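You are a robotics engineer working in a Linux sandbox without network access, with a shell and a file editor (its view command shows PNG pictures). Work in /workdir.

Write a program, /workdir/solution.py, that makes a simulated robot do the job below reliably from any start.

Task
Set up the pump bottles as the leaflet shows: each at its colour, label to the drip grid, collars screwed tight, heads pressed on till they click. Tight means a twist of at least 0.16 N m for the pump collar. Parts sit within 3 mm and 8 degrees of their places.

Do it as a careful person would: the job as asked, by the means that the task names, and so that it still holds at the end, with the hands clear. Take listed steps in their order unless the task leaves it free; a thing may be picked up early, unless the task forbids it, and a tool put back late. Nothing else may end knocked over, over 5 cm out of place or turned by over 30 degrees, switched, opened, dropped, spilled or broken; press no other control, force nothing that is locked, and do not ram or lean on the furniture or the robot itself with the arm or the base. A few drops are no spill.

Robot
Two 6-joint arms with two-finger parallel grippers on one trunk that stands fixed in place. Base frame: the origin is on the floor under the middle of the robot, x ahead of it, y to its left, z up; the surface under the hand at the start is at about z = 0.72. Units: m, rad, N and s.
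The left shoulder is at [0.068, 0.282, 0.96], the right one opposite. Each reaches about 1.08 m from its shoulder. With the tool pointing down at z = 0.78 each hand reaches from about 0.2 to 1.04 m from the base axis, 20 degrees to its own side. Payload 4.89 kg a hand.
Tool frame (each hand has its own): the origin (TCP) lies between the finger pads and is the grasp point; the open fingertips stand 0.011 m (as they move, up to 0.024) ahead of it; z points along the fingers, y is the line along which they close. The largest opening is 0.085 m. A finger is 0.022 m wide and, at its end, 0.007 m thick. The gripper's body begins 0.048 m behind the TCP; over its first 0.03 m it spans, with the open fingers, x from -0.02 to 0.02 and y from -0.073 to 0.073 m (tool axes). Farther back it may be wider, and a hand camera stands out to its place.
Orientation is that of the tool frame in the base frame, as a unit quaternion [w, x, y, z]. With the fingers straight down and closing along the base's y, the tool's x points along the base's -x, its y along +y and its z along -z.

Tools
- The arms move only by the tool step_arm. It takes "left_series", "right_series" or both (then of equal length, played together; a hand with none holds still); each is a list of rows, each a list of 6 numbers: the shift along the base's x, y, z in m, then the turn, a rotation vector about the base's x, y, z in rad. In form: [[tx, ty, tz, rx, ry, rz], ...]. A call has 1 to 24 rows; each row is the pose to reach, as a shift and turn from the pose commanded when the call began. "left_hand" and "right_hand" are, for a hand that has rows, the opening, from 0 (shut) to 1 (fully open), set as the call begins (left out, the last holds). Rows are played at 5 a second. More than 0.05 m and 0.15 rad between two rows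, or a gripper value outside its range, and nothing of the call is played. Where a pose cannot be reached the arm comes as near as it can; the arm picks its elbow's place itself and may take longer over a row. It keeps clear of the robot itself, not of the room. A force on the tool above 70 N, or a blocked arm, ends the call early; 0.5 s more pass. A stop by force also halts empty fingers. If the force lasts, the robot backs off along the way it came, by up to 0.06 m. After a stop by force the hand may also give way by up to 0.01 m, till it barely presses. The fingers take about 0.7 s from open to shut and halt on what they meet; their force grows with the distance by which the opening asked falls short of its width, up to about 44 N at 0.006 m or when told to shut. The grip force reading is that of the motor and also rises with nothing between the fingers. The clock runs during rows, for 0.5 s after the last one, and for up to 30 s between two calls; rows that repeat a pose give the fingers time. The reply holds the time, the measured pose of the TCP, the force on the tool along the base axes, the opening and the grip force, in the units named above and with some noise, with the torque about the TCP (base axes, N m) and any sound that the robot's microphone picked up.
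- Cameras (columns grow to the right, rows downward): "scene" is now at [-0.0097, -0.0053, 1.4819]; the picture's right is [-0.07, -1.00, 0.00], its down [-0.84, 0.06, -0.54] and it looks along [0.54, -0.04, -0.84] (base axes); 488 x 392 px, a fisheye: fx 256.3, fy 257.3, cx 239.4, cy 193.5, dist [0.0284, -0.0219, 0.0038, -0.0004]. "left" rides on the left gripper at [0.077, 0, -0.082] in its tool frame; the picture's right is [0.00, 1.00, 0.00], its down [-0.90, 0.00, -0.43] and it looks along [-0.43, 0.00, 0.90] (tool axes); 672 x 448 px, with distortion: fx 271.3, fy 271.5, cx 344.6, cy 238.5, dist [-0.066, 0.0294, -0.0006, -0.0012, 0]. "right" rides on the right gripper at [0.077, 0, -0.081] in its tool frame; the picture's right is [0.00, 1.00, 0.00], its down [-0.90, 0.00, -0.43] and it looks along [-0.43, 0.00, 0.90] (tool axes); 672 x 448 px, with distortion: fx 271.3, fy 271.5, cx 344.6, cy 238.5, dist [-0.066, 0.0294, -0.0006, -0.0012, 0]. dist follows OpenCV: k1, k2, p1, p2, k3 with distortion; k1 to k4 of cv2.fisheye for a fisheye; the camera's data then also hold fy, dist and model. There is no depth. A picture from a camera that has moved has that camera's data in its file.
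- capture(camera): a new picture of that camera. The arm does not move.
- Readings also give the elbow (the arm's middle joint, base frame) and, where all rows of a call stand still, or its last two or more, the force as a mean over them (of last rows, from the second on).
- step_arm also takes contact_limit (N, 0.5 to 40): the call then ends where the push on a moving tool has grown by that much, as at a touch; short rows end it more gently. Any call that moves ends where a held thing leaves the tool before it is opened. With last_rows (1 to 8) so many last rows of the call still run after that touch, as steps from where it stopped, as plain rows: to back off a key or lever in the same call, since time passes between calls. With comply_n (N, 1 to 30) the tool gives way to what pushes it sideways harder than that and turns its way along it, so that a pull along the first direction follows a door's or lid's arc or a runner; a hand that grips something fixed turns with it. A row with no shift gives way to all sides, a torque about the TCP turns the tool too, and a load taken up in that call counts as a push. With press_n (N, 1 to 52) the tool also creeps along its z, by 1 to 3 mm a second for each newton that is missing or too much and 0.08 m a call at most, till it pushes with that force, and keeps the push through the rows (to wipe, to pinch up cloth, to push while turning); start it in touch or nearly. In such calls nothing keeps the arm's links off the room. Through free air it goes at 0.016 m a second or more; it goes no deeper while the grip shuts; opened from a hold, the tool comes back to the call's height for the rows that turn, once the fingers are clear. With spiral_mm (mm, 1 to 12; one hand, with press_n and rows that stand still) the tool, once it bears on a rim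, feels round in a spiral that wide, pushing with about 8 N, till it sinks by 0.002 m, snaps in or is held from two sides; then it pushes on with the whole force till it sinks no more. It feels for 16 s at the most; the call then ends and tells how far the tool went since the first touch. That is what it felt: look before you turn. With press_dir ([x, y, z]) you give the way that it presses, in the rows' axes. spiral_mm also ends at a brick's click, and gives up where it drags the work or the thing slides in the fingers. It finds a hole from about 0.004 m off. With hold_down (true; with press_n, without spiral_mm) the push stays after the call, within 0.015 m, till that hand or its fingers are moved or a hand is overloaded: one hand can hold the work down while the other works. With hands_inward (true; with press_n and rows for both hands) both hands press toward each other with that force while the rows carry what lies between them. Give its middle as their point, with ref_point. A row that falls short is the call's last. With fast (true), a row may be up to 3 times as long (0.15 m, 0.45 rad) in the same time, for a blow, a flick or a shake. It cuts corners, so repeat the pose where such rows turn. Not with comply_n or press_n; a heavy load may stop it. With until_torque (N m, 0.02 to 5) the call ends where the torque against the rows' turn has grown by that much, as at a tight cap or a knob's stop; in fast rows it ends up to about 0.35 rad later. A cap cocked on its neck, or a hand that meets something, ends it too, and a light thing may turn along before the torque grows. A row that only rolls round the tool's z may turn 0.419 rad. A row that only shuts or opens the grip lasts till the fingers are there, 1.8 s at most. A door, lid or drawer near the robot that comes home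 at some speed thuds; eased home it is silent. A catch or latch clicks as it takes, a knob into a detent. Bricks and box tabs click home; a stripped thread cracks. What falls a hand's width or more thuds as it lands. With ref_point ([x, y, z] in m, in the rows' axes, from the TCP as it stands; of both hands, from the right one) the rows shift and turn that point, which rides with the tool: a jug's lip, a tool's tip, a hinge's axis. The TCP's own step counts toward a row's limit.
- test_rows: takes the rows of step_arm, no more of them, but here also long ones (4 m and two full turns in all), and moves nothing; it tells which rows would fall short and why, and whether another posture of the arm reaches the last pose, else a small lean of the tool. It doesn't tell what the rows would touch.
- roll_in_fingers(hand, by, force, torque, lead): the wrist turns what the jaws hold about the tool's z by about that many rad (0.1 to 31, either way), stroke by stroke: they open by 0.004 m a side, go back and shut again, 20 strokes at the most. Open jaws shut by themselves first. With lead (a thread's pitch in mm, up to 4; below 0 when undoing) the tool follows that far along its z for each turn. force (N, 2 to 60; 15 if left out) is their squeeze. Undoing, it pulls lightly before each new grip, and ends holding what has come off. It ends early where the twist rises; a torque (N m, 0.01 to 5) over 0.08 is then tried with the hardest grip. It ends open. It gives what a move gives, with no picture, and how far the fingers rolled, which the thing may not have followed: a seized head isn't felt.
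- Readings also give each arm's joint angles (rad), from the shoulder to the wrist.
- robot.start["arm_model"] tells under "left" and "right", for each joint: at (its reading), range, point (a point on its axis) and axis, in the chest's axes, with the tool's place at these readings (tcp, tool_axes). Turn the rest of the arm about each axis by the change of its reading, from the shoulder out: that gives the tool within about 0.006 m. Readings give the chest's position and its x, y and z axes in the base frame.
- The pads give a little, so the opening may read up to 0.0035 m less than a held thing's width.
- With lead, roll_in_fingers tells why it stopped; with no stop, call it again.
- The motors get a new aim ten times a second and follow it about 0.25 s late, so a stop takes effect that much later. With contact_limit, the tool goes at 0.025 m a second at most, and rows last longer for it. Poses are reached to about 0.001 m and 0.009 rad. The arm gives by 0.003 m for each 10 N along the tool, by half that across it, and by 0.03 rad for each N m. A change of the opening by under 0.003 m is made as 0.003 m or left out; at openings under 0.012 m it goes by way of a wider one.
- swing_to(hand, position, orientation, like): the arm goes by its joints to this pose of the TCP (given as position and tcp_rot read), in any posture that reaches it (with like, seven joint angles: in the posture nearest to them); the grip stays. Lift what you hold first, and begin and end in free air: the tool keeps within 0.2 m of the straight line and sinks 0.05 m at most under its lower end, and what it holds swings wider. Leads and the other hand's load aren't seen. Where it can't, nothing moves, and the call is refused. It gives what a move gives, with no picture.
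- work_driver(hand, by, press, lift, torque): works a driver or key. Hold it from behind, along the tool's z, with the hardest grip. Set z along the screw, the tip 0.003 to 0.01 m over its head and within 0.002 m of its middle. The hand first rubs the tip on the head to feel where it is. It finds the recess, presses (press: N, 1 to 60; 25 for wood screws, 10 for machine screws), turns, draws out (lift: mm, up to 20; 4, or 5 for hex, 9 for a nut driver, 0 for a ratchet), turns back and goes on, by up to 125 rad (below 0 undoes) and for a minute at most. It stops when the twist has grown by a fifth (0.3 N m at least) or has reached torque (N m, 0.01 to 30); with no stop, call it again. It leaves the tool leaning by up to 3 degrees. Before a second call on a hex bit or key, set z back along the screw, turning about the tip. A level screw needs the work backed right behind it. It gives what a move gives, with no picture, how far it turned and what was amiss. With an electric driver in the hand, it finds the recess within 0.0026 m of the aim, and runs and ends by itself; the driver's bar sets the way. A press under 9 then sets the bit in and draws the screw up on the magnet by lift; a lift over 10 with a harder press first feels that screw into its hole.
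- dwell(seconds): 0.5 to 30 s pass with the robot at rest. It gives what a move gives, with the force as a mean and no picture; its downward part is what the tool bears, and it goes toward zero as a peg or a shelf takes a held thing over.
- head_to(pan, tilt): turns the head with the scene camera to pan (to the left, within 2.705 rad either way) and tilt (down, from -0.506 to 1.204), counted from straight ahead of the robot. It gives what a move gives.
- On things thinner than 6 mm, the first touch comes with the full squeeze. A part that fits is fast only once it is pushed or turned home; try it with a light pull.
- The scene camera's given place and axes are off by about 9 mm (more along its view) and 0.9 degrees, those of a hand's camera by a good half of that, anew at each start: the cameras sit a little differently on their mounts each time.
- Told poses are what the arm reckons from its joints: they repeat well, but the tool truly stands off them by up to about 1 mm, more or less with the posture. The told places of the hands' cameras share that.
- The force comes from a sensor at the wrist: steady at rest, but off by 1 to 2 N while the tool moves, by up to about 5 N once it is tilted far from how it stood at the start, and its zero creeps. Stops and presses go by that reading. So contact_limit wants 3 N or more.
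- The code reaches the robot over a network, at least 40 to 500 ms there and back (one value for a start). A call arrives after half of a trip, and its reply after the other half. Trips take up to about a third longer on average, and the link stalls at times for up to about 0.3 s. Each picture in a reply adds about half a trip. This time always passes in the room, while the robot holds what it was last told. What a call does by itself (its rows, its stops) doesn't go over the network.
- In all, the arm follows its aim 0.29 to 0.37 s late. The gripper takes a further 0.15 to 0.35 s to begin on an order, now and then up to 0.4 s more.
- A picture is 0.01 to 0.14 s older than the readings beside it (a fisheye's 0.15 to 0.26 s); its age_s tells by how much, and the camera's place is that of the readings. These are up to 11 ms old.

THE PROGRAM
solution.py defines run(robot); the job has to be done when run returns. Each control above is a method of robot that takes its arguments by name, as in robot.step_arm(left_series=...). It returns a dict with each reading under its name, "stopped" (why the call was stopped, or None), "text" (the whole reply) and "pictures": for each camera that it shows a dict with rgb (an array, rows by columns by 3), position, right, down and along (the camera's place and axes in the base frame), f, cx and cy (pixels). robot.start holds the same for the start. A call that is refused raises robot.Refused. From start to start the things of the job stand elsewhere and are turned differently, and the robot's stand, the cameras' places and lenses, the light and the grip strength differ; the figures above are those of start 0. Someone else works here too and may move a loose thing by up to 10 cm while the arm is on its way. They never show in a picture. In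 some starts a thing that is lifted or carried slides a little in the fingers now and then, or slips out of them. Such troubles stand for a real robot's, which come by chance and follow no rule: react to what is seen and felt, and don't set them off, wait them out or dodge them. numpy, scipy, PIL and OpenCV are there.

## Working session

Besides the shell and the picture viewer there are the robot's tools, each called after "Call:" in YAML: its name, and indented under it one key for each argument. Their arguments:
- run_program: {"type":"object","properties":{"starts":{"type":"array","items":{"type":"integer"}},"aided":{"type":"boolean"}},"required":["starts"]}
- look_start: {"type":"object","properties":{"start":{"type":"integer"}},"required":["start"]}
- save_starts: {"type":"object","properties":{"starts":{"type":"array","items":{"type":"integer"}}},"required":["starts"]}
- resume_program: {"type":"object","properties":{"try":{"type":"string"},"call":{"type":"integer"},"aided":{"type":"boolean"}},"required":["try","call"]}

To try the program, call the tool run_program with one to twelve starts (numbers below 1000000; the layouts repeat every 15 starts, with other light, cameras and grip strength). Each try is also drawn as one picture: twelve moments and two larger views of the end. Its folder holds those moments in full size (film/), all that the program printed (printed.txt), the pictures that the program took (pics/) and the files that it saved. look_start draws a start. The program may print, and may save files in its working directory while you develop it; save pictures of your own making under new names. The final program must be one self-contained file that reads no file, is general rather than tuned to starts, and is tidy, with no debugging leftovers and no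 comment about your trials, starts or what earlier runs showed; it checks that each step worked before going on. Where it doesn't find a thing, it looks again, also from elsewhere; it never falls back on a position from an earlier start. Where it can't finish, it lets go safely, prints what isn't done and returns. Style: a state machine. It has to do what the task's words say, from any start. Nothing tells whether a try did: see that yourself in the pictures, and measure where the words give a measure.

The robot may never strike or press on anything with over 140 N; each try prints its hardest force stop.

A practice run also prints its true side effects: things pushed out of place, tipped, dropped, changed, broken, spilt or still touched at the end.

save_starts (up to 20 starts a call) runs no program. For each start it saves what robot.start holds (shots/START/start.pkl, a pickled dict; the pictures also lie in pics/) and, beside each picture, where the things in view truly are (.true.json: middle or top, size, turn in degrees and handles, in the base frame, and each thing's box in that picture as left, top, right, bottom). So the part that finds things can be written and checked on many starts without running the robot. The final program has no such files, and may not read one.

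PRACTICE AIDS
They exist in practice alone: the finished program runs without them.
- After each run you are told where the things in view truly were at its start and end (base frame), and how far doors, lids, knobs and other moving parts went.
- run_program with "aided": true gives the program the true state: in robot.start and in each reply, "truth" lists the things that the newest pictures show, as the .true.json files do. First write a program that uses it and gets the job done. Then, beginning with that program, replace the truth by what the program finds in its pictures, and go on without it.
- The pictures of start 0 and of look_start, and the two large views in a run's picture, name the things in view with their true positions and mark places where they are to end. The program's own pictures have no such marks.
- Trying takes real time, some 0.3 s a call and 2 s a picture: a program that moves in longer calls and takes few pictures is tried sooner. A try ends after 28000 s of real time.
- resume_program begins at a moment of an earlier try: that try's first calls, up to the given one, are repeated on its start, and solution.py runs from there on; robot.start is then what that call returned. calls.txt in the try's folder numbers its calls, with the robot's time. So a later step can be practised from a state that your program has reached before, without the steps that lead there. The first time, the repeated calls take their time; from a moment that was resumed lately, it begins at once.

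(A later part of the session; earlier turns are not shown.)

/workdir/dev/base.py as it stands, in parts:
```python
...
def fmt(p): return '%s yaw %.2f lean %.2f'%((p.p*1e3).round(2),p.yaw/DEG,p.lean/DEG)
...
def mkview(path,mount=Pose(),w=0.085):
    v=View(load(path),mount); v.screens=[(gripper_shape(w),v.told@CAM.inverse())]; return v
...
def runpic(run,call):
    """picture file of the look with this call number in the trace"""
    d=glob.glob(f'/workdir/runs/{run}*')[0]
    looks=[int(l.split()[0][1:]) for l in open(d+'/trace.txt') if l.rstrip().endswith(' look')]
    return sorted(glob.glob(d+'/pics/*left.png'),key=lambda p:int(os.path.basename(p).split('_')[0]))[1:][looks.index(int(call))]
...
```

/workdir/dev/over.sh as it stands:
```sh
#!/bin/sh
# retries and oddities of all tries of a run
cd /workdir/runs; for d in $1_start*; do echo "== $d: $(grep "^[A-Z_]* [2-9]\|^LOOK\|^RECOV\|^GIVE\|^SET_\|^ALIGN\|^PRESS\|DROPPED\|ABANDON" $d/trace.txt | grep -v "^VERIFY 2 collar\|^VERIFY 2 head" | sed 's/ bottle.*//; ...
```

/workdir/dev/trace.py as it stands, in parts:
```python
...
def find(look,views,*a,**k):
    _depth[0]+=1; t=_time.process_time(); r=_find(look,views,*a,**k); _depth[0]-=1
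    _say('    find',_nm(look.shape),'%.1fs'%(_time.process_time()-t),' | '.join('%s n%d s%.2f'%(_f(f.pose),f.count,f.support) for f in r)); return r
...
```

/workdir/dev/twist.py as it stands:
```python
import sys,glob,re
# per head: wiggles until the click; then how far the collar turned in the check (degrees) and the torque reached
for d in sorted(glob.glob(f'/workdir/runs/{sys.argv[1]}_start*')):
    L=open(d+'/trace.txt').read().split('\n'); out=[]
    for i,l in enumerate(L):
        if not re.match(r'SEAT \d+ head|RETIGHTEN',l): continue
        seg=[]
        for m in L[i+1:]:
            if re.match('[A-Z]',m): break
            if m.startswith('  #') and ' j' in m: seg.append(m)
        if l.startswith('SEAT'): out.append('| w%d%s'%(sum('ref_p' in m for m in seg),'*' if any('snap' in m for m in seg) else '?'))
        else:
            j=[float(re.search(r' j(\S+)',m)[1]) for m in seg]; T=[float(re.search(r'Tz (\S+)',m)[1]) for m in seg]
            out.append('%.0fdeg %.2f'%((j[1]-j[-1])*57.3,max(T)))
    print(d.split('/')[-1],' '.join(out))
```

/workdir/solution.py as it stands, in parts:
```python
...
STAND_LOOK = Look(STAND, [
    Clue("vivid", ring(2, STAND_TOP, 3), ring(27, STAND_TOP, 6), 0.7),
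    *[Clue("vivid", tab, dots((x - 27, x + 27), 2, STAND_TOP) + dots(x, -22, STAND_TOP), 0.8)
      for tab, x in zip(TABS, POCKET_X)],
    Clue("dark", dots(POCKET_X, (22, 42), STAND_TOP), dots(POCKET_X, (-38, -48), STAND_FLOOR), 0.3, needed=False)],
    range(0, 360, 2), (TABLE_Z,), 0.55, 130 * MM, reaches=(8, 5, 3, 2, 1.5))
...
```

Call:
run_program:
  starts: [27,28,29,30,31,32,18,34,35,36,39,40]

```text
start 27: the program ran to its end; ended at 1250 s after 582 calls; force stops 0; side effects: none; picture: runs/040_start27/film.png
truly, at the start (base frame, m): bamboo bottle stand middle [0.777, 0.053, 0.74], turned -144.0 degrees; teal bottle middle [0.999, 0.215, 0.781], turned -137.0 degrees; pump insert middle [0.639, -0.172, 0.786], turned -135.0 degrees; orange bottle middle [0.946, 0.166, 0.781], turned -137.0 degrees; pump insert middle [0.593, -0.218, 0.786], turned -135.0 degrees; purple bottle middle [1.053, 0.265, 0.781], turned -137.0 degrees; pump insert middle [0.547, -0.264, 0.786], turned -135.0 degrees; drip grid middle [0.918, 0.304, 0.731], turned -137.0 degrees; pump collar middle [0.577, -0.106, 0.732], turned -135.0 degrees; pump head middle [0.521, -0.05, 0.733], turned -135.0 degrees; pump collar middle [0.529, -0.154, 0.732], turned -135.0 degrees; pump head middle [0.473, -0.098, 0.733], turned -135.0 degrees; pump collar middle [0.481, -0.202, 0.732], turned -135.0 degrees; pump head middle [0.425, -0.146, 0.733], turned -135.0 degrees; pump parts tray middle [0.533, -0.157, 0.766], turned -135.0 degrees; empty bottle tray middle [0.959, 0.259, 0.728], turned -137.0 degrees
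truly, at the end (base frame, m): bamboo bottle stand middle [0.778, 0.053, 0.74], turned -144.0 degrees; teal bottle middle [0.857, 0.07, 0.789], turned -146.0 degrees; pump insert middle [0.858, 0.07, 0.819], turned -144.0 degrees; orange bottle middle [0.796, 0.027, 0.789], turned -146.0 degrees; pump insert middle [0.797, 0.026, 0.819], turned -148.0 degrees; purple bottle middle [0.735, -0.017, 0.789], turned -146.0 degrees; pump insert middle [0.735, -0.017, 0.819], turned -151.0 degrees; drip grid middle [0.753, 0.088, 0.739], turned -144.0 degrees; pump collar middle [0.857, 0.07, 0.842], turned -169.0 degrees; pump head middle [0.852, 0.078, 0.877], turned -146.0 degrees; pump collar middle [0.796, 0.027, 0.842], turned -153.0 degrees; pump head middle [0.792, 0.035, 0.877], turned -147.0 degrees; pump collar middle [0.735, -0.017, 0.842], turned -156.0 degrees; pump head middle [0.73, -0.009, 0.877], turned -146.0 degrees; pump bottle leaflet middle [1.001, -0.14, 0.853], turned -140.0 degrees; pump parts tray middle [0.533, -0.157, 0.766], turned -135.0 degrees
The pump bottles are set up.

start 28: the program ran to its end; ended at 929 s after 466 calls; force stops 0; side effects: none; picture: runs/040_start28/film.png
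truly, at the start (base frame, m): bamboo bottle stand middle [0.71, 0.115, 0.74], turned -115.0 degrees; teal bottle middle [0.975, 0.305, 0.781], turned -135.0 degrees; pump insert middle [0.568, -0.101, 0.786], turned -135.0 degrees; orange bottle middle [0.924, 0.253, 0.781], turned -135.0 degrees; pump insert middle [0.522, -0.147, 0.786], turned -135.0 degrees; purple bottle middle [1.026, 0.357, 0.781], turned -135.0 degrees; pump insert middle [0.476, -0.193, 0.786], turned -135.0 degrees; drip grid middle [0.889, 0.389, 0.731], turned -135.0 degrees; pump collar middle [0.506, -0.035, 0.732], turned -135.0 degrees; pump head middle [0.45, 0.021, 0.733], turned -135.0 degrees; pump collar middle [0.458, -0.083, 0.732], turned -135.0 degrees; pump head middle [0.402, -0.027, 0.733], turned -135.0 degrees; pump collar middle [0.41, -0.131, 0.732], turned -135.0 degrees; pump head middle [0.354, -0.075, 0.733], turned -135.0 degrees; pump bottle leaflet middle [0.884, -0.096, 0.853], turned -130.0 degrees; pump parts tray middle [0.462, -0.087, 0.766], turned -135.0 degrees
truly, at the end (base frame, m): bamboo bottle stand middle [0.71, 0.116, 0.74], turned -115.0 degrees; teal bottle middle [0.771, 0.17, 0.789], turned -117.0 degrees; pump insert middle [0.771, 0.17, 0.819], turned -131.0 degrees; orange bottle middle [0.739, 0.102, 0.789], turned -117.0 degrees; pump insert middle [0.74, 0.102, 0.819], turned -125.0 degrees; purple bottle middle [0.708, 0.034, 0.789], turned -116.0 degrees; pump insert middle [0.708, 0.034, 0.819], turned -119.0 degrees; drip grid middle [0.672, 0.134, 0.739], turned -115.0 degrees; pump collar middle [0.771, 0.17, 0.842], turned -139.0 degrees; pump head middle [0.763, 0.174, 0.877], turned -117.0 degrees; pump collar middle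 [0.739, 0.102, 0.842], turned -125.0 degrees; pump head middle [0.731, 0.106, 0.878], turned -117.0 degrees; pump collar middle [0.708, 0.034, 0.842], turned -125.0 degrees; pump head middle [0.699, 0.038, 0.877], turned -117.0 degrees; pump bottle leaflet middle [0.884, -0.096, 0.853], turned -130.0 degrees; pump parts tray middle [0.462, -0.087, 0.766], turned -135.0 degrees
The pump bottles are set up.

start 29: the program ran to its end; ended at 1118 s after 480 calls; force stops 0; side effects: none; picture: runs/040_start29/film.png
truly, at the start (base frame, m): bamboo bottle stand middle [0.71, 0.143, 0.74], turned -101.0 degrees; teal bottle middle [0.989, 0.324, 0.781], turned -138.0 degrees; pump insert middle [0.568, -0.101, 0.786], turned -135.0 degrees; orange bottle middle [0.935, 0.275, 0.781], turned -138.0 degrees; pump insert middle [0.522, -0.147, 0.786], turned -135.0 degrees; purple bottle middle [1.044, 0.372, 0.781], turned -138.0 degrees; pump insert middle [0.476, -0.193, 0.786], turned -135.0 degrees; drip grid middle [0.91, 0.414, 0.731], turned -138.0 degrees; pump collar middle [0.506, -0.035, 0.732], turned -135.0 degrees; pump head middle [0.45, 0.021, 0.733], turned -135.0 degrees; pump collar middle [0.476, -0.115, 0.732], turned 90.0 degrees; pump head middle [0.402, -0.027, 0.733], turned -135.0 degrees; pump collar middle [0.41, -0.132, 0.732], turned -135.0 degrees; pump head middle [0.354, -0.075, 0.733], turned -135.0 degrees; pump parts tray middle [0.462, -0.087, 0.766], turned -135.0 degrees; pump bottle leaflet middle [0.895, -0.114, 0.853], turned -132.0 degrees
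truly, at the end (base frame, m): bamboo bottle stand middle [0.711, 0.143, 0.74], turned -101.0 degrees; teal bottle middle [0.756, 0.211, 0.789], turned -103.0 degrees; pump insert middle [0.757, 0.21, 0.819], turned -118.0 degrees; orange bottle middle [0.742, 0.137, 0.789], turned -103.0 degrees; pump insert middle [0.743, 0.137, 0.819], turned -103.0 degrees; purple bottle middle [0.728, 0.063, 0.789], turned -103.0 degrees; pump insert middle [0.728, 0.064, 0.819], turned -106.0 degrees; drip grid middle [0.668, 0.152, 0.739], turned -101.0 degrees; pump collar middle [0.756, 0.211, 0.842], turned -125.0 degrees; pump head middle [0.747, 0.213, 0.877], turned -103.0 degrees; pump collar middle [0.728, 0.063, 0.842], turned 113.0 degrees; pump head middle [0.733, 0.139, 0.877], turned -104.0 degrees; pump collar middle [0.742, 0.137, 0.842], turned -112.0 degrees; pump head middle [0.718, 0.066, 0.877], turned -103.0 degrees; pump bottle leaflet middle [0.895, -0.114, 0.853], turned -132.0 degrees; tile sponge middle [1.068, -0.205, 0.997]
The pump bottles are set up.

start 30: the program ran to its end; ended at 1146 s after 455 calls; force stops 0; side effects: none; picture: runs/040_start30/film.png
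truly, at the start (base frame, m): bamboo bottle stand middle [0.717, 0.12, 0.74], turned -105.0 degrees; teal bottle middle [1.03, 0.301, 0.781], turned -129.0 degrees; pump insert middle [0.604, -0.129, 0.786], turned -134.0 degrees; orange bottle middle [0.984, 0.244, 0.781], turned -129.0 degrees; pump insert middle [0.559, -0.176, 0.786], turned -134.0 degrees; purple bottle middle [1.075, 0.357, 0.781], turned -129.0 degrees; pump insert middle [0.513, -0.222, 0.786], turned -134.0 degrees; drip grid middle [0.936, 0.376, 0.731], turned -129.0 degrees; pump collar middle [0.542, -0.064, 0.732], turned -134.0 degrees; pump head middle [0.485, -0.009, 0.733], turned -134.0 degrees; pump collar middle [0.509, -0.116, 0.732], turned 106.0 degrees; pump head middle [0.437, -0.057, 0.733], turned -134.0 degrees; pump collar middle [0.447, -0.162, 0.732], turned -134.0 degrees; pump head middle [0.39, -0.106, 0.733], turned -134.0 degrees; pump parts tray middle [0.498, -0.116, 0.766], turned -134.0 degrees; pump bottle leaflet middle [0.92, -0.138, 0.853], turned -135.0 degrees
truly, at the end (base frame, m): bamboo bottle stand middle [0.717, 0.12, 0.74], turned -106.0 degrees; teal bottle middle [0.768, 0.184, 0.789], turned -107.0 degrees; pump insert middle [0.768, 0.184, 0.819], turned -118.0 degrees; orange bottle middle [0.748, 0.112, 0.789], turned -107.0 degrees; pump insert middle [0.748, 0.112, 0.819], turned -97.0 degrees; purple bottle middle [0.728, 0.04, 0.789], turned -107.0 degrees; pump insert middle [0.728, 0.04, 0.819], turned -108.0 degrees; drip grid middle [0.676, 0.132, 0.739], turned -105.0 degrees; pump collar middle [0.768, 0.184, 0.842], turned -129.0 degrees; pump head middle [0.759, 0.187, 0.877], turned -108.0 degrees; pump collar middle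 [0.728, 0.04, 0.842], turned 127.0 degrees; pump head middle [0.739, 0.115, 0.877], turned -110.0 degrees; pump collar middle [0.748, 0.112, 0.842], turned -113.0 degrees; pump head middle [0.718, 0.042, 0.877], turned -108.0 degrees; pump bottle leaflet middle [0.92, -0.138, 0.853], turned -135.0 degrees; pump parts tray middle [0.498, -0.116, 0.766], turned -134.0 degrees
The pump bottles are set up.

start 31: the program ran to its end; ended at 891 s after 445 calls; force stops 0; side effects: none; picture: runs/040_start31/film.png
truly, at the start (base frame, m): bamboo bottle stand middle [0.684, 0.075, 0.74], turned -117.0 degrees; teal bottle middle [0.966, 0.251, 0.781], turned -134.0 degrees; pump insert middle [0.603, -0.136, 0.786], turned -135.0 degrees; orange bottle middle [0.916, 0.199, 0.781], turned -134.0 degrees; pump insert middle [0.557, -0.182, 0.786], turned -135.0 degrees; purple bottle middle [1.016, 0.304, 0.781], turned -134.0 degrees; pump insert middle [0.511, -0.228, 0.786], turned -135.0 degrees; drip grid middle [0.905, 0.334, 0.731], turned 44.0 degrees; pump collar middle [0.542, -0.071, 0.732], turned -135.0 degrees; pump head middle [0.485, -0.014, 0.733], turned -135.0 degrees; pump collar middle [0.494, -0.119, 0.732], turned -135.0 degrees; pump head middle [0.437, -0.062, 0.733], turned -135.0 degrees; pump collar middle [0.445, -0.167, 0.732], turned -135.0 degrees; pump head middle [0.389, -0.111, 0.733], turned -135.0 degrees; pump parts tray middle [0.497, -0.122, 0.766], turned -135.0 degrees; empty bottle tray middle [0.922, 0.293, 0.728], turned -134.0 degrees
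truly, at the end (base frame, m): bamboo bottle stand middle [0.684, 0.075, 0.74], turned -117.0 degrees; teal bottle middle [0.747, 0.127, 0.789], turned -119.0 degrees; pump insert middle [0.747, 0.127, 0.819], turned -135.0 degrees; orange bottle middle [0.713, 0.06, 0.789], turned -119.0 degrees; pump insert middle [0.713, 0.06, 0.819], turned -120.0 degrees; purple bottle middle [0.678, -0.006, 0.789], turned -119.0 degrees; pump insert middle [0.678, -0.007, 0.819], turned -120.0 degrees; drip grid middle [0.647, 0.095, 0.739], turned 63.0 degrees; pump collar middle [0.747, 0.127, 0.842], turned -142.0 degrees; pump head middle [0.739, 0.131, 0.877], turned -120.0 degrees; pump collar middle [0.713, 0.06, 0.842], turned -113.0 degrees; pump head middle [0.704, 0.065, 0.877], turned -120.0 degrees; pump collar middle [0.678, -0.006, 0.842], turned -127.0 degrees; pump head middle [0.67, -0.002, 0.877], turned -120.0 degrees; pump parts tray middle [0.497, -0.122, 0.766], turned -135.0 degrees; pump bottle leaflet middle [0.954, -0.131, 0.853], turned -128.0 degrees
The pump bottles are set up.

start 32: the program ran to its end; ended at 1028 s after 495 calls; force stops 0; side effects: none; picture: runs/040_start32/film.png
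truly, at the start (base frame, m): bamboo bottle stand middle [0.734, 0.083, 0.74], turned -115.0 degrees; teal bottle middle [1.036, 0.274, 0.781], turned -139.0 degrees; pump insert middle [0.604, -0.139, 0.786], turned -137.0 degrees; orange bottle middle [0.981, 0.227, 0.781], turned -139.0 degrees; pump insert middle [0.556, -0.183, 0.786], turned -137.0 degrees; purple bottle middle [1.091, 0.322, 0.781], turned -139.0 degrees; pump insert middle [0.509, -0.228, 0.786], turned -137.0 degrees; drip grid middle [0.957, 0.365, 0.731], turned -139.0 degrees; pump collar middle [0.545, -0.071, 0.732], turned -137.0 degrees; pump head middle [0.491, -0.013, 0.733], turned -137.0 degrees; pump collar middle [0.557, -0.124, 0.732], turned 130.0 degrees; pump head middle [0.441, -0.059, 0.733], turned -137.0 degrees; pump collar middle [0.445, -0.164, 0.732], turned -137.0 degrees; pump head middle [0.391, -0.105, 0.733], turned -137.0 degrees; pump parts tray middle [0.499, -0.121, 0.766], turned -137.0 degrees; pump bottle leaflet middle [0.963, -0.143, 0.853], turned -138.0 degrees
truly, at the end (base frame, m): bamboo bottle stand middle [0.735, 0.083, 0.74], turned -116.0 degrees; teal bottle middle [0.796, 0.137, 0.789], turned -117.0 degrees; pump insert middle [0.796, 0.137, 0.819], turned -134.0 degrees; orange bottle middle [0.763, 0.069, 0.789], turned -117.0 degrees; pump insert middle [0.763, 0.069, 0.819], turned -121.0 degrees; purple bottle middle [0.731, 0.002, 0.789], turned -117.0 degrees; pump insert middle [0.732, 0.002, 0.819], turned -134.0 degrees; drip grid middle [0.696, 0.101, 0.739], turned -115.0 degrees; pump collar middle [0.796, 0.137, 0.842], turned -141.0 degrees; pump head middle [0.787, 0.141, 0.877], turned -118.0 degrees; pump collar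 middle [0.731, 0.002, 0.842], turned 139.0 degrees; pump head middle [0.755, 0.074, 0.877], turned -118.0 degrees; pump collar middle [0.763, 0.069, 0.842], turned -127.0 degrees; pump head middle [0.723, 0.006, 0.877], turned -118.0 degrees; pump bottle leaflet middle [0.963, -0.143, 0.853], turned -138.0 degrees; pump parts tray middle [0.499, -0.121, 0.766], turned -137.0 degrees
Interrupted in GRASP: stopped in row 3 (left hand): the held thing left the tool; the commanded pose is now the measured one
The pump bottles are set up.

start 18: the program ran to its end; ended at 1009 s after 458 calls; force stops 0; side effects: none; picture: runs/040_start18/film.png
truly, at the start (base frame, m): bamboo bottle stand middle [0.767, 0.151, 0.74], turned -136.0 degrees; teal bottle middle [1.069, 0.353, 0.781], turned -134.0 degrees; pump insert middle [0.674, -0.061, 0.786], turned -132.0 degrees; orange bottle middle [1.018, 0.3, 0.781], turned -134.0 degrees; pump insert middle [0.631, -0.11, 0.786], turned -132.0 degrees; purple bottle middle [1.119, 0.405, 0.781], turned -134.0 degrees; pump insert middle [0.588, -0.158, 0.786], turned -132.0 degrees; drip grid middle [0.982, 0.436, 0.731], turned -134.0 degrees; pump collar middle [0.609, 0.001, 0.732], turned -132.0 degrees; pump head middle [0.55, 0.054, 0.733], turned -132.0 degrees; pump collar middle [0.565, -0.029, 0.732], turned -21.0 degrees; pump head middle [0.504, 0.003, 0.733], turned -132.0 degrees; pump collar middle [0.519, -0.101, 0.732], turned -132.0 degrees; pump parts tray middle [0.568, -0.053, 0.766], turned -132.0 degrees
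truly, at the end (base frame, m): bamboo bottle stand middle [0.767, 0.151, 0.74], turned -136.0 degrees; teal bottle middle [0.843, 0.18, 0.789], turned -138.0 degrees; pump insert middle [0.789, 0.128, 0.819], turned -153.0 degrees; orange bottle middle [0.789, 0.128, 0.789], turned -138.0 degrees; pump insert middle [0.844, 0.18, 0.819], turned -151.0 degrees; purple bottle middle [0.735, 0.076, 0.789], turned -138.0 degrees; pump insert middle [0.735, 0.076, 0.819], turned -130.0 degrees; drip grid middle [0.737, 0.183, 0.739], turned -136.0 degrees; pump collar middle [0.789, 0.128, 0.842], turned -157.0 degrees; pump head middle [0.783, 0.135, 0.877], turned -137.0 degrees; pump collar middle [0.843, 0.18, 0.842], turned -61.0 degrees; pump head middle [0.837, 0.187, 0.877], turned -138.0 degrees; pump collar middle [0.735, 0.076, 0.842], turned -143.0 degrees; pump head middle [0.729, 0.083, 0.877], turned -139.0 degrees; pump parts tray middle [0.568, -0.053, 0.766], turned -132.0 degrees; pump bottle leaflet middle [1.042, -0.012, 0.853], turned -127.0 degrees
Interrupted in GRASP: stopped in row 3 (left hand): the held thing left the tool; the commanded pose is now the measured one
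The pump bottles are set up.

start 34: the program ran to its end; ended at 373 s after 101 calls; force stops 0; side effects: none; picture: runs/040_start34/film.png
truly, at the start (base frame, m): bamboo bottle stand middle [0.706, 0.196, 0.74], turned -118.0 degrees; teal bottle middle [0.953, 0.365, 0.781], turned -130.0 degrees; pump insert middle [0.565, -0.035, 0.786], turned -137.0 degrees; orange bottle middle [0.907, 0.309, 0.781], turned -130.0 degrees; pump insert middle [0.517, -0.079, 0.786], turned -137.0 degrees; purple bottle middle [1.0, 0.42, 0.781], turned -130.0 degrees; pump insert middle [0.47, -0.123, 0.786], turned -137.0 degrees; drip grid middle [0.862, 0.442, 0.731], turned -130.0 degrees; pump collar middle [0.506, 0.034, 0.732], turned -137.0 degrees; pump head middle [0.452, 0.092, 0.733], turned -137.0 degrees; pump collar middle [0.456, -0.013, 0.732], turned -137.0 degrees; pump head middle [0.402, 0.046, 0.733], turned -137.0 degrees; pump collar middle [0.406, -0.059, 0.732], turned -137.0 degrees; pump head middle [0.352, 0.0, 0.733], turned -137.0 degrees; pump parts tray middle [0.46, -0.016, 0.766], turned -137.0 degrees; pump bottle leaflet middle [0.868, -0.035, 0.853], turned -139.0 degrees
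truly, at the end (base frame, m): bamboo bottle stand middle [0.706, 0.196, 0.74], turned -118.0 degrees; teal bottle middle [0.954, 0.365, 0.781], turned -130.0 degrees; pump insert middle [0.565, -0.035, 0.786], turned -137.0 degrees; orange bottle middle [0.907, 0.309, 0.781], turned -130.0 degrees; pump insert middle [0.517, -0.079, 0.786], turned -137.0 degrees; purple bottle middle [1.0, 0.42, 0.781], turned -130.0 degrees; pump insert middle [0.47, -0.123, 0.786], turned -137.0 degrees; drip grid middle [0.903, 0.404, 0.731], turned -129.0 degrees; pump collar middle [0.506, 0.034, 0.732], turned -137.0 degrees; pump head middle [0.452, 0.092, 0.733], turned -137.0 degrees; pump collar middle [0.456, -0.013, 0.732], turned -137.0 degrees; pump head middle [0.402, 0.046, 0.733], turned -137.0 degrees; pump collar middle [0.406, -0.059, 0.732], turned -137.0 degrees; pump head middle [0.352, 0.0, 0.733], turned -137.0 degrees
No way to take the drip grid where it is.
No way to take the drip grid where it is.
No way to take the drip grid where it is.
No way to take the drip grid where it is.
Not done: drip grid in its frame; teal bottle at its tab; orange bottle at its tab; purple bottle at its tab; insert in the teal bottle; insert in the orange bottle; insert in the purple bottle; collar tight on the teal bottle; collar tight on the orange bottle; collar tight on the purple bottle; head clicked onto the teal bottle; head clicked onto the orange bottle; head clicked onto the purple bottle

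start 35: the program did not end by itself; ended at 24 s after 13 calls; force stops 0; side effects: none; picture: runs/040_start35/film.png
truly, at the start (base frame, m): bamboo bottle stand middle [0.704, 0.101, 0.74], turned -143.0 degrees; teal bottle middle [0.963, 0.247, 0.781], turned -140.0 degrees; pump insert middle [0.599, -0.129, 0.786], turned -133.0 degrees; orange bottle middle [0.908, 0.2, 0.781], turned -140.0 degrees; pump insert middle [0.555, -0.177, 0.786], turned -133.0 degrees; purple bottle middle [1.019, 0.294, 0.781], turned -140.0 degrees; pump insert middle [0.51, -0.224, 0.786], turned -133.0 degrees; drip grid middle [0.902, 0.334, 0.731], turned -104.0 degrees; pump collar middle [0.534, -0.066, 0.732], turned -133.0 degrees; pump head middle [0.476, -0.012, 0.733], turned -133.0 degrees; pump collar middle [0.488, -0.116, 0.732], turned -133.0 degrees; pump head middle [0.43, -0.062, 0.733], turned -133.0 degrees; pump collar middle [0.442, -0.166, 0.732], turned -133.0 degrees; pump head middle [0.384, -0.112, 0.733], turned -133.0 degrees; pump parts tray middle [0.492, -0.119, 0.766], turned -133.0 degrees; empty bottle tray middle [0.924, 0.293, 0.728], turned -140.0 degrees
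truly, at the end (base frame, m): bamboo bottle stand middle [0.704, 0.101, 0.74], turned -143.0 degrees; teal bottle middle [0.963, 0.247, 0.781], turned -140.0 degrees; pump insert middle [0.599, -0.129, 0.786], turned -133.0 degrees; orange bottle middle [0.908, 0.2, 0.781], turned -140.0 degrees; pump insert middle [0.555, -0.177, 0.786], turned -133.0 degrees; purple bottle middle [1.019, 0.294, 0.781], turned -140.0 degrees; pump insert middle [0.51, -0.224, 0.786], turned -133.0 degrees; drip grid middle [0.902, 0.334, 0.731], turned -104.0 degrees; pump collar middle [0.534, -0.066, 0.732], turned -133.0 degrees; pump head middle [0.476, -0.012, 0.733], turned -133.0 degrees; pump collar middle [0.488, -0.116, 0.732], turned -133.0 degrees; pump head middle [0.43, -0.062, 0.733], turned -133.0 degrees; pump collar middle [0.442, -0.166, 0.732], turned -133.0 degrees; pump head middle [0.384, -0.112, 0.733], turned -133.0 degrees; empty bottle tray middle [0.924, 0.293, 0.728], turned -140.0 degrees

start 36: the program ran to its end; ended at 1013 s after 462 calls; force stops 0; side effects: none; picture: runs/040_start36/film.png
truly, at the start (base frame, m): bamboo bottle stand middle [0.724, 0.122, 0.74], turned -122.0 degrees; teal bottle middle [0.976, 0.267, 0.781], turned -138.0 degrees; pump insert middle [0.6, -0.131, 0.786], turned -133.0 degrees; orange bottle middle [0.921, 0.219, 0.781], turned -138.0 degrees; pump insert middle [0.556, -0.179, 0.786], turned -133.0 degrees; purple bottle middle [1.03, 0.316, 0.781], turned -138.0 degrees; pump insert middle [0.512, -0.227, 0.786], turned -133.0 degrees; drip grid middle [0.896, 0.357, 0.731], turned -138.0 degrees; pump collar middle [0.536, -0.068, 0.732], turned -133.0 degrees; pump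 head middle [0.477, -0.014, 0.733], turned -133.0 degrees; pump collar middle [0.49, -0.118, 0.732], turned -133.0 degrees; pump head middle [0.431, -0.064, 0.733], turned -133.0 degrees; pump collar middle [0.444, -0.168, 0.732], turned -133.0 degrees; pump head middle [0.385, -0.115, 0.733], turned -133.0 degrees; pump parts tray middle [0.493, -0.122, 0.766], turned -133.0 degrees; empty bottle tray middle [0.936, 0.312, 0.728], turned -138.0 degrees
truly, at the end (base frame, m): bamboo bottle stand middle [0.724, 0.122, 0.74], turned -122.0 degrees; teal bottle middle [0.791, 0.169, 0.789], turned -123.0 degrees; pump insert middle [0.79, 0.168, 0.819], turned -125.0 degrees; orange bottle middle [0.751, 0.105, 0.789], turned -124.0 degrees; pump insert middle [0.751, 0.105, 0.819], turned -122.0 degrees; purple bottle middle [0.711, 0.041, 0.789], turned -124.0 degrees; pump insert middle [0.711, 0.042, 0.819], turned -121.0 degrees; drip grid middle [0.687, 0.145, 0.739], turned -122.0 degrees; pump collar middle [0.791, 0.169, 0.842], turned -146.0 degrees; pump head middle [0.782, 0.174, 0.877], turned -125.0 degrees; pump collar middle [0.751, 0.105, 0.842], turned -129.0 degrees; pump head middle [0.743, 0.11, 0.877], turned -124.0 degrees; pump collar middle [0.711, 0.041, 0.842], turned -129.0 degrees; pump head middle [0.703, 0.047, 0.877], turned -124.0 degrees; pump bottle leaflet middle [0.967, -0.129, 0.853], turned -132.0 degrees; pump parts tray middle [0.493, -0.122, 0.766], turned -133.0 degrees
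The pump bottles are set up.

start 39: the program ran to its end; ended at 984 s after 452 calls; force stops 0; side effects: none; picture: runs/040_start39/film.png
truly, at the start (base frame, m): bamboo bottle stand middle [0.733, 0.03, 0.74], turned -141.0 degrees; teal bottle middle [1.032, 0.231, 0.781], turned -138.0 degrees; pump insert middle [0.639, -0.172, 0.786], turned -135.0 degrees; orange bottle middle [0.978, 0.183, 0.781], turned -138.0 degrees; pump insert middle [0.593, -0.218, 0.786], turned -135.0 degrees; purple bottle middle [1.086, 0.28, 0.781], turned -138.0 degrees; pump insert middle [0.547, -0.264, 0.786], turned -135.0 degrees; drip grid middle [0.952, 0.321, 0.731], turned -138.0 degrees; pump collar middle [0.577, -0.106, 0.732], turned -135.0 degrees; pump head middle [0.521, -0.05, 0.733], turned -135.0 degrees; pump collar middle [0.529, -0.154, 0.732], turned -135.0 degrees; pump head middle [0.473, -0.098, 0.733], turned -135.0 degrees; pump collar middle [0.481, -0.202, 0.732], turned -135.0 degrees; pump head middle [0.425, -0.146, 0.733], turned -135.0 degrees; pump parts tray middle [0.532, -0.158, 0.766], turned -135.0 degrees
truly, at the end (base frame, m): bamboo bottle stand middle [0.733, 0.03, 0.74], turned -141.0 degrees; teal bottle middle [0.811, 0.052, 0.789], turned -142.0 degrees; pump insert middle [0.811, 0.052, 0.819], turned -158.0 degrees; orange bottle middle [0.753, 0.005, 0.789], turned -143.0 degrees; pump insert middle [0.752, 0.005, 0.819], turned -144.0 degrees; purple bottle middle [0.694, -0.042, 0.789], turned -142.0 degrees; pump insert middle [0.695, -0.043, 0.819], turned -145.0 degrees; drip grid middle [0.705, 0.063, 0.739], turned -141.0 degrees; pump collar middle [0.811, 0.052, 0.842],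 turned -165.0 degrees; pump head middle [0.805, 0.06, 0.877], turned -143.0 degrees; pump collar middle [0.753, 0.005, 0.842], turned -151.0 degrees; pump head middle [0.747, 0.013, 0.878], turned -144.0 degrees; pump collar middle [0.694, -0.042, 0.842], turned -154.0 degrees; pump head middle [0.689, -0.035, 0.877], turned -143.0 degrees; pump parts tray middle [0.532, -0.158, 0.766], turned -135.0 degrees; pump bottle leaflet middle [0.994, -0.132, 0.853], turned -140.0 degrees
The pump bottles are set up.

start 40: the program ran to its end; ended at 928 s after 470 calls; force stops 0; side effects: none; picture: runs/040_start40/film.png
truly, at the start (base frame, m): bamboo bottle stand middle [0.733, 0.206, 0.74], turned -124.0 degrees; teal bottle middle [0.948, 0.366, 0.781], turned -136.0 degrees; pump insert middle [0.569, -0.032, 0.786], turned -136.0 degrees; orange bottle middle [0.896, 0.316, 0.781], turned -136.0 degrees; pump insert middle [0.523, -0.078, 0.786], turned -136.0 degrees; purple bottle middle [1.001, 0.416, 0.781], turned -136.0 degrees; pump insert middle [0.476, -0.123, 0.786], turned -136.0 degrees; drip grid middle [0.855, 0.434, 0.731], turned -147.0 degrees; pump collar middle [0.509, 0.034, 0.732], turned -136.0 degrees; pump head middle [0.453, 0.091, 0.733], turned -136.0 degrees; pump collar middle [0.46, -0.013, 0.732], turned -136.0 degrees; pump head middle [0.404, 0.044, 0.733], turned -136.0 degrees; pump collar middle [0.411, -0.061, 0.732], turned -136.0 degrees; pump head middle [0.356, -0.004, 0.733], turned -136.0 degrees; pump parts tray middle [0.463, -0.017, 0.766], turned -136.0 degrees; pump bottle leaflet middle [0.923, -0.018, 0.853], turned -127.0 degrees
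truly, at the end (base frame, m): bamboo bottle stand middle [0.733, 0.206, 0.74], turned -124.0 degrees; teal bottle middle [0.802, 0.25, 0.789], turned -126.0 degrees; pump insert middle [0.759, 0.188, 0.819], turned -139.0 degrees; orange bottle middle [0.759, 0.188, 0.789], turned -126.0 degrees; pump insert middle [0.802, 0.251, 0.819], turned -145.0 degrees; purple bottle middle [0.717, 0.126, 0.789], turned -126.0 degrees; pump insert middle [0.717, 0.127, 0.819], turned -132.0 degrees; drip grid middle [0.697, 0.23, 0.739], turned -124.0 degrees; pump collar middle [0.759, 0.188, 0.842], turned -148.0 degrees; pump head middle [0.751, 0.194, 0.877], turned -125.0 degrees; pump collar middle [0.802, 0.25, 0.842], turned -150.0 degrees; pump head middle [0.794, 0.256, 0.877], turned -126.0 degrees; pump collar middle [0.717, 0.126, 0.842], turned -136.0 degrees; pump head middle [0.709, 0.132, 0.877], turned -128.0 degrees; pump bottle leaflet middle [0.923, -0.018, 0.853], turned -127.0 degrees; pump parts tray middle [0.463, -0.017, 0.766], turned -136.0 degrees
The pump bottles are set up.
```

```bash
cd /workdir && ls runs/040_start35 runs/040_start35/pics; cat runs/040_start35/printed.txt; cat runs/040_start35/calls.txt | cut -c1-200; cat runs/040_start35/trace.txt | tail -20; python3 dev/twist.py 040; dev/over.sh 040
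```

```text
runs/040_start35:
calls.txt
film
film.png
pics
printed.txt
solution.py
trace.txt

runs/040_start35/pics:
000_left.json
000_left.png
000_right.json
000_right.png
000_scene.json
000_scene.png
004_left.json
004_left.png
006_left.json
006_left.png
009_left.json
009_left.png
011_left.json
011_left.png
014_left.json
014_left.png
016_left.json
016_left.png
1 3.7 s step_arm
2 6.8 s step_arm
3 7.0 s capture
4 10.2 s step_arm
5 10.3 s capture
6 13.5 s step_arm
7 13.7 s capture
8 16.3 s step_arm
9 16.4 s capture
10 20.3 s step_arm
11 20.4 s capture
12 24.3 s step_arm
13 24.4 s capture
PARK 1 
  #1 t4 r15   [ 349.8 -549.4 1100.3] j-0.85 F [0.3, 0.6, 0.4] Tz 0.02 o85.3 
SURVEY 1 
  #2 t7 r12 o=85  [ 637.7  470.7 1079.6] j-0.23 F [0.5, -0.5, 0.2] Tz 0.01 o85.3 
  #3 look
  #4 t10 r12 o=85  [ 585.9  174.8 1080.5] j-0.23 F [0.1, 1.0, -0.7] Tz -0.01 o85.3 
  #5 look
  #6 t14 r12 o=85  [ 392.9  -55.3 1079.8] j-0.23 F [0.3, -0.2, 0.6] Tz 0.00 o85.3 
  #7 look
  #8 t16 r9 o=85  [ 507.7 -218.9 1079.6] j-0.18 F [0.8, 0.2, 0.2] Tz -0.04 o85.3 
  #9 look
  #10 t20 r15 o=85  [ 766.8   90.7 1080.3] j-0.18 F [0.4, -0.3, 0.6] Tz 0.00 o85.3 
  #11 look
  #12 t24 r15 o=85  [ 836.4  488.2 1080.2] j-0.18 F [0.9, -1.1, 0.5] Tz 0.06 o85.3 
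  #13 look
    find STAND+0 0.8s [699.   99.2 723. ] y-143.5 l0.6 n602 s0.91
040_start18 | w2* 10deg 0.34 | w1* 2deg 0.32 | w2* 3deg 0.35
040_start27 | w1* 3deg 0.28 | w2* 5deg 0.28 | w3* 7deg 0.26
040_start28 | w3* 3deg 0.33 | w1* 4deg 0.35 | w3* 5deg 0.34
040_start29 | w1* 3deg 0.32 | w2* 6deg 0.31 | w1* 3deg 0.35
040_start30 | w3* 3deg 0.30 | w1* 19deg 0.30 | w4* 3deg 0.31
040_start31 | w3* 3deg 0.32 | w2* 2deg 0.32 | w3* 5deg 0.34
040_start32 | w1* 3deg 0.32 | w3* 6deg 0.28 | w3* 10deg 0.32
040_start34 
040_start35 
040_start36 | w3* 4deg 0.30 | w2* 3deg 0.28 | w1* 3deg 0.31
040_start39 | w3* 3deg 0.27 | w1* 6deg 0.29 | w2* 9deg 0.28
040_start40 | w3* 3deg 0.34 | w2* 3deg 0.32 | w2* 5deg 0.32 7deg 0.31
== 040_start18: RECOVER 1 drip grid;LOOK_AROUND 1 drip grid;CHOOSE 2 drip grid;APPROACH 2 drip grid;GRASP 2 drip grid;
== 040_start27: SEAT 2 collar tight on teal;SEAT 3 collar tight on teal;SEAT 2 collar tight on purple;
== 040_start28: 
== 040_start29: SEAT 2 purple;SEAT 2 collar tight on orange;
== 040_start30: 
== 040_start31: 
== 040_start32: RECOVER 1 orange;LOOK_AROUND 1 orange;CHOOSE 2 orange;APPROACH 2 orange;GRASP 2 orange;
== 040_start34: APPROACH 2 drip grid;APPROACH 3 drip grid;APPROACH 4 drip grid;APPROACH 5 drip grid;APPROACH 6 drip grid;GRASP 2 drip grid;APPROACH 7 drip grid;GRASP 3 drip grid;APPROACH 8 drip grid;APPROACH 9 drip grid;SURVEY 2 drip grid;TAKE_STOCK 2 drip grid;CHOOSE 2 drip grid;SURVEY 3 drip grid;TAKE_STOCK 3 drip grid;CHOOSE 3 drip grid;SURVEY 4 drip grid;TAKE_STOCK 4 drip grid;CHOOSE 4 drip grid;SURVEY 5 drip
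== 040_start35: 
== 040_start36: APPROACH 2 drip grid;APPROACH 3 drip grid;GRASP 2 drip grid;
== 040_start39: 
== 040_start40: ALIGN 1 head clicked onto purple;VERIFY 3 head clicked onto purple;RETIGHTEN 2 head clicked onto purple;VERIFY 4 head clicked onto purple;
```

View /workdir/runs/040_start34/film.png

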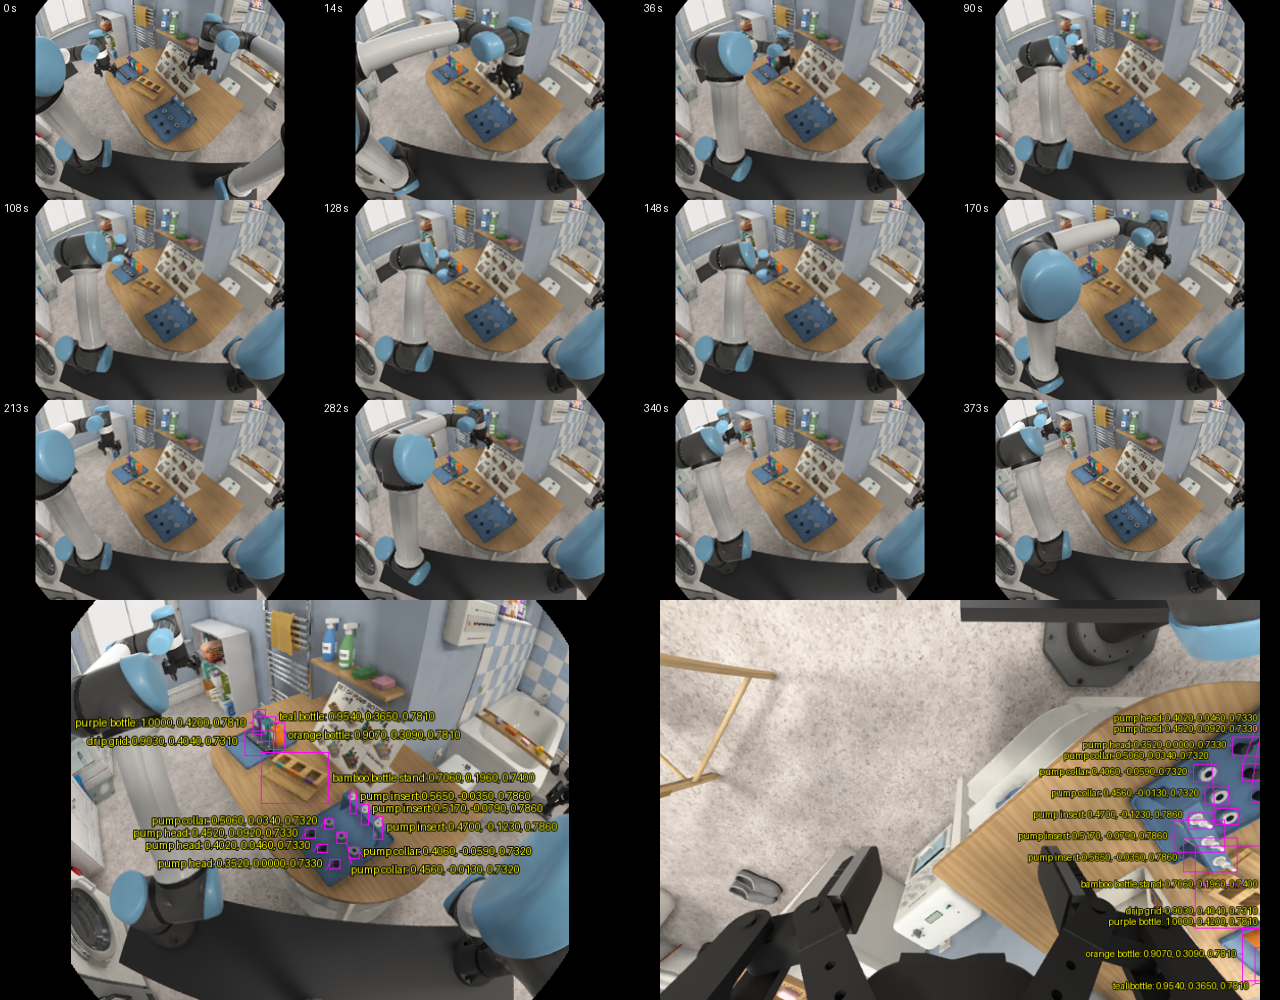

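```bash
cd /workdir && cat > dev/r35.py <<'E'
exec(open('/workdir/dev/base.py').read())
import resource,faulthandler; faulthandler.enable(); faulthandler.dump_traceback_later(100,exit=True)
for c in (3,5,7,9,11,13):
    v=mkview(runpic('040_start35',c)); t=time.time()
    f=find(STAND_LOOK,[v],(0.7,0.1),0.6,freedoms=adrift)
    print(c,time.time()-t,[(fmt(x.pose),x.support) for x in f],resource.getrusage(0).ru_maxrss/1e3,flush=True)
E
python3 dev/r35.py; cat dev/trace.py; free -m; ls -la --time-style=full-iso runs/040_start3[456]/{trace.txt,calls.txt,solution.py}
```

```text
3 1.0006532669067383 [('[699.    99.25 723.02] yaw -143.46 lean 0.60', np.float64(0.9102990033222591))] 716.64
5 0.9054276943206787 [('[699.13 102.44 721.77] yaw -143.18 lean 0.40', np.float64(0.9083469721767594))] 781.788
7 0.5903842449188232 [('[700.76 105.27 721.01] yaw -143.20 lean 0.32', np.float64(0.8477905073649754))] 781.788
9 0.3793489933013916 [] 781.788
11 0.676877498626709 [('[697.79 103.47 723.35] yaw -143.24 lean 0.41', np.float64(0.8470066518847007))] 781.788
13 0.6867926120758057 [] 785.884


# ---- development trace (not part of the final program)
import time as _time
_log=open('trace.txt','w')
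def _say(*a): print(*a,file=_log,flush=True)
def _f(p): return '%s y%.1f l%.1f'%((p.p*1e3).round(1),p.yaw/DEG,p.lean/DEG)
_names={id(v):k for k,v in list(globals().items()) if isinstance(v,Shape)}
def _nm(s): return _names.get(id(s)) or _names[id(s.parts[0][0])]+'+%d'%(len(s.parts)-1)
_quiet=[0]; _fits=[]; _depth=[0]; _n=[0]; _job=[None]
_fit_shape,_find=fit_shape,find
def fit_shape(shape,pose,*a,**k):
    f=_fit_shape(shape,pose,*a,**k)
    if not _depth[0] and not (_quiet[0] and not isinstance(shape,Assembly)): _say('    fit',_nm(shape),'d',((f.pose.p-pose.p)*1e3).round(1),(turn_of(f.pose.R@pose.R.T)/DEG).round(1),'n',f.count,'s %.2f'%f.support)
    _fits.append(f)
    return f
def find(look,views,*a,**k):
    _depth[0]+=1; t=_time.process_time(); r=_find(look,views,*a,**k); _depth[0]-=1
    _say('    find',_nm(look.shape),'%.1fs'%(_time.process_time()-t),' | '.join('%s n%d s%.2f'%(_f(f.pose),f.count,f.support) for f in r)); return r
_step,_look=Arm.step,Arm.look
def _step2(s,rows,opening=None,**o):
    try: return _step(s,rows,opening,**dict(o))
    finally:
        _n[0]+=1; r=s.reply; extra=[l for l in r['text'].split('\n') if not l.startswith(('left_','right_','chest','head pan','clock','left joints','right joints'))]
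        _say('  #%d t%.0f'%(_n[0],r['clock']),'r%d'%len(rows),'' if opening is None else 'o=%.0f'%(opening*1e3),' '.join('%s=%s'%(k[:5],v) for k,v in o.items() if k!='press_dir'),(s.pose.p*1e3).round(1),'j%.2f'%s.wrist,'F',r[s.side+'_ft_force'],'Tz %.2f'%s.twist,'o%.1f'%(s.opening*1e3),' '.join(extra).replace('(left hand)','').replace('the force on the tool changed by as much as was asked','touch')[:150])
def _look2(s):
    _n[0]+=1; _say('  #%d look'%_n[0]); return _look(s)
Arm.step,Arm.look=_step2,_look2
_plan,_layby=Planner.plan,Planner.layby; _pd=[0]
def _tool(T): P=Posture(T); return 'heading %.0f tilt %.0f stretch %.3f roll %.2f'%(np.arctan2(-T.R[0,1],T.R[1,1])/DEG,np.sign(T.R[2,0])*-(np.pi-T.lean)/DEG,P.stretch,P.roll)
def _plan2(s,pose):
    t=_time.process_time(); _pd[0]+=1; p=_plan(s,pose); _pd[0]-=1
    if not _pd[0]: _say('    plan %.1fs'%(_time.process_time()-t),_f(pose),p and _tool(p.take)+' cost %.1f w %.1f'%(p.cost,p.width*1e3))
    return p
def _layby2(s,plan):
    t=_time.process_time(); _pd[0]+=1; p=_layby(s,plan); _pd[0]-=1
    if not _pd[0]: _say('    layby %.1fs'%(_time.process_time()-t),p and _f(p)+' '+_tool(p@plan.grip))
    return p
Planner.plan,Planner.layby=_plan2,_layby2
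_tfind=Tumbled.find; _recs=[]
import pickle as _pk
def _tfind2(s,views,centre,radius,screens,hints=()):
    _depth[0]+=1; t=_time.process_time(); r=_tfind(s,views,centre,radius,screens,hints); _depth[0]-=1
    _say('    tumbled',_nm(s.shape),'%.1fs'%(_time.process_time()-t),' | '.join('%s n%d s%.2f'%(_f(f.pose),f.count,f.support) for f in r))
    _recs.append(dict(call=_n[0],n=len(views),shape=_nm(s.shape),feature=s.feature,centre=centre,radius=radius,screens=[(_nm(a),b.p,b.R) for a,b in screens],hints=[(b.p,b.R) for b in hints],mount=(views[0].mount.p,views[0].mount.R),found=[(f.pose.p,f.pose.R,f.support) for f in r]))
    _pk.dump(_recs,open('tumbled.pkl','wb')); return r
Tumbled.find=_tfind2
def _wrap(name):
    m=getattr(Job,name)
    def w(s):
        _job[0]=s; _say(name.upper(),s.visits[State[name.upper()]],s.step.name if s.step else ''); return m(s)
    setattr(Job,name,w)
for _s in State:
    if _s is not State.DONE: _wrap(_s.name.lower())
_fl,_ex=Job.follow_load,Job.examine
def _fl2(s,view):
    _quiet[0]=1; _fits.clear(); a=s.load()[0][1]; _fl(s,view); b=s.load()[0][1]; _quiet[0]=0; T=s.arm.pose.R
    _say('    load',_nm(s.thing.shape),'d',((b.p-a.p)@T*1e3).round(1),(turn_of(b.R@a.R.T)@T/DEG).round(1),'n',_fits[0].count,'firm %.2f best %.2f'%(_fits[0].support,max(f.support for f in _fits)))
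def _ex2(s,step):
    _quiet[0]=1; seat,f=_ex(s,step); _quiet[0]=0; p=step.kind.turned_like(f.pose,seat)
    _say('    exam',_nm(step.kind.shape),'d',((p.p-seat.p)*1e3).round(1),(turn_of(p.R@seat.R.T)/DEG).round(1),'n',f.count,'s %.2f'%f.support); return seat,f
Job.follow_load,Job.examine=_fl2,_ex2
               total        used        free      shared  buff/cache   available
Mem:            3984         441        3401          13         368        3543
Swap:              0           0           0
-rw-r--r-- 1 agent agent  1935 1970-01-01 00:00:00.000000000 +0000 runs/040_start34/calls.txt
-rw-r--r-- 1 agent agent 94518 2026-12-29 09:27:56.898036114 +0000 runs/040_start34/solution.py
-rw-r--r-- 1 agent agent 14519 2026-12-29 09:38:50.660367991 +0000 runs/040_start34/trace.txt
-rw-r--r-- 1 agent agent   229 1970-01-01 00:00:00.000000000 +0000 runs/040_start35/calls.txt
-rw-r--r-- 1 agent agent 94518 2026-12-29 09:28:42.837038312 +0000 runs/040_start35/solution.py
-rw-r--r-- 1 agent agent   722 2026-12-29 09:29:09.680245653 +0000 runs/040_start35/trace.txt
-rw-r--r-- 1 agent agent  9482 1970-01-01 00:00:00.000000000 +0000 runs/040_start36/calls.txt
-rw-r--r-- 1 agent agent 94518 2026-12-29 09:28:44.433611834 +0000 runs/040_start36/solution.py
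-rw-r--r-- 1 agent agent 52161 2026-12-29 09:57:46.858523072 +0000 runs/040_start36/trace.txt
```

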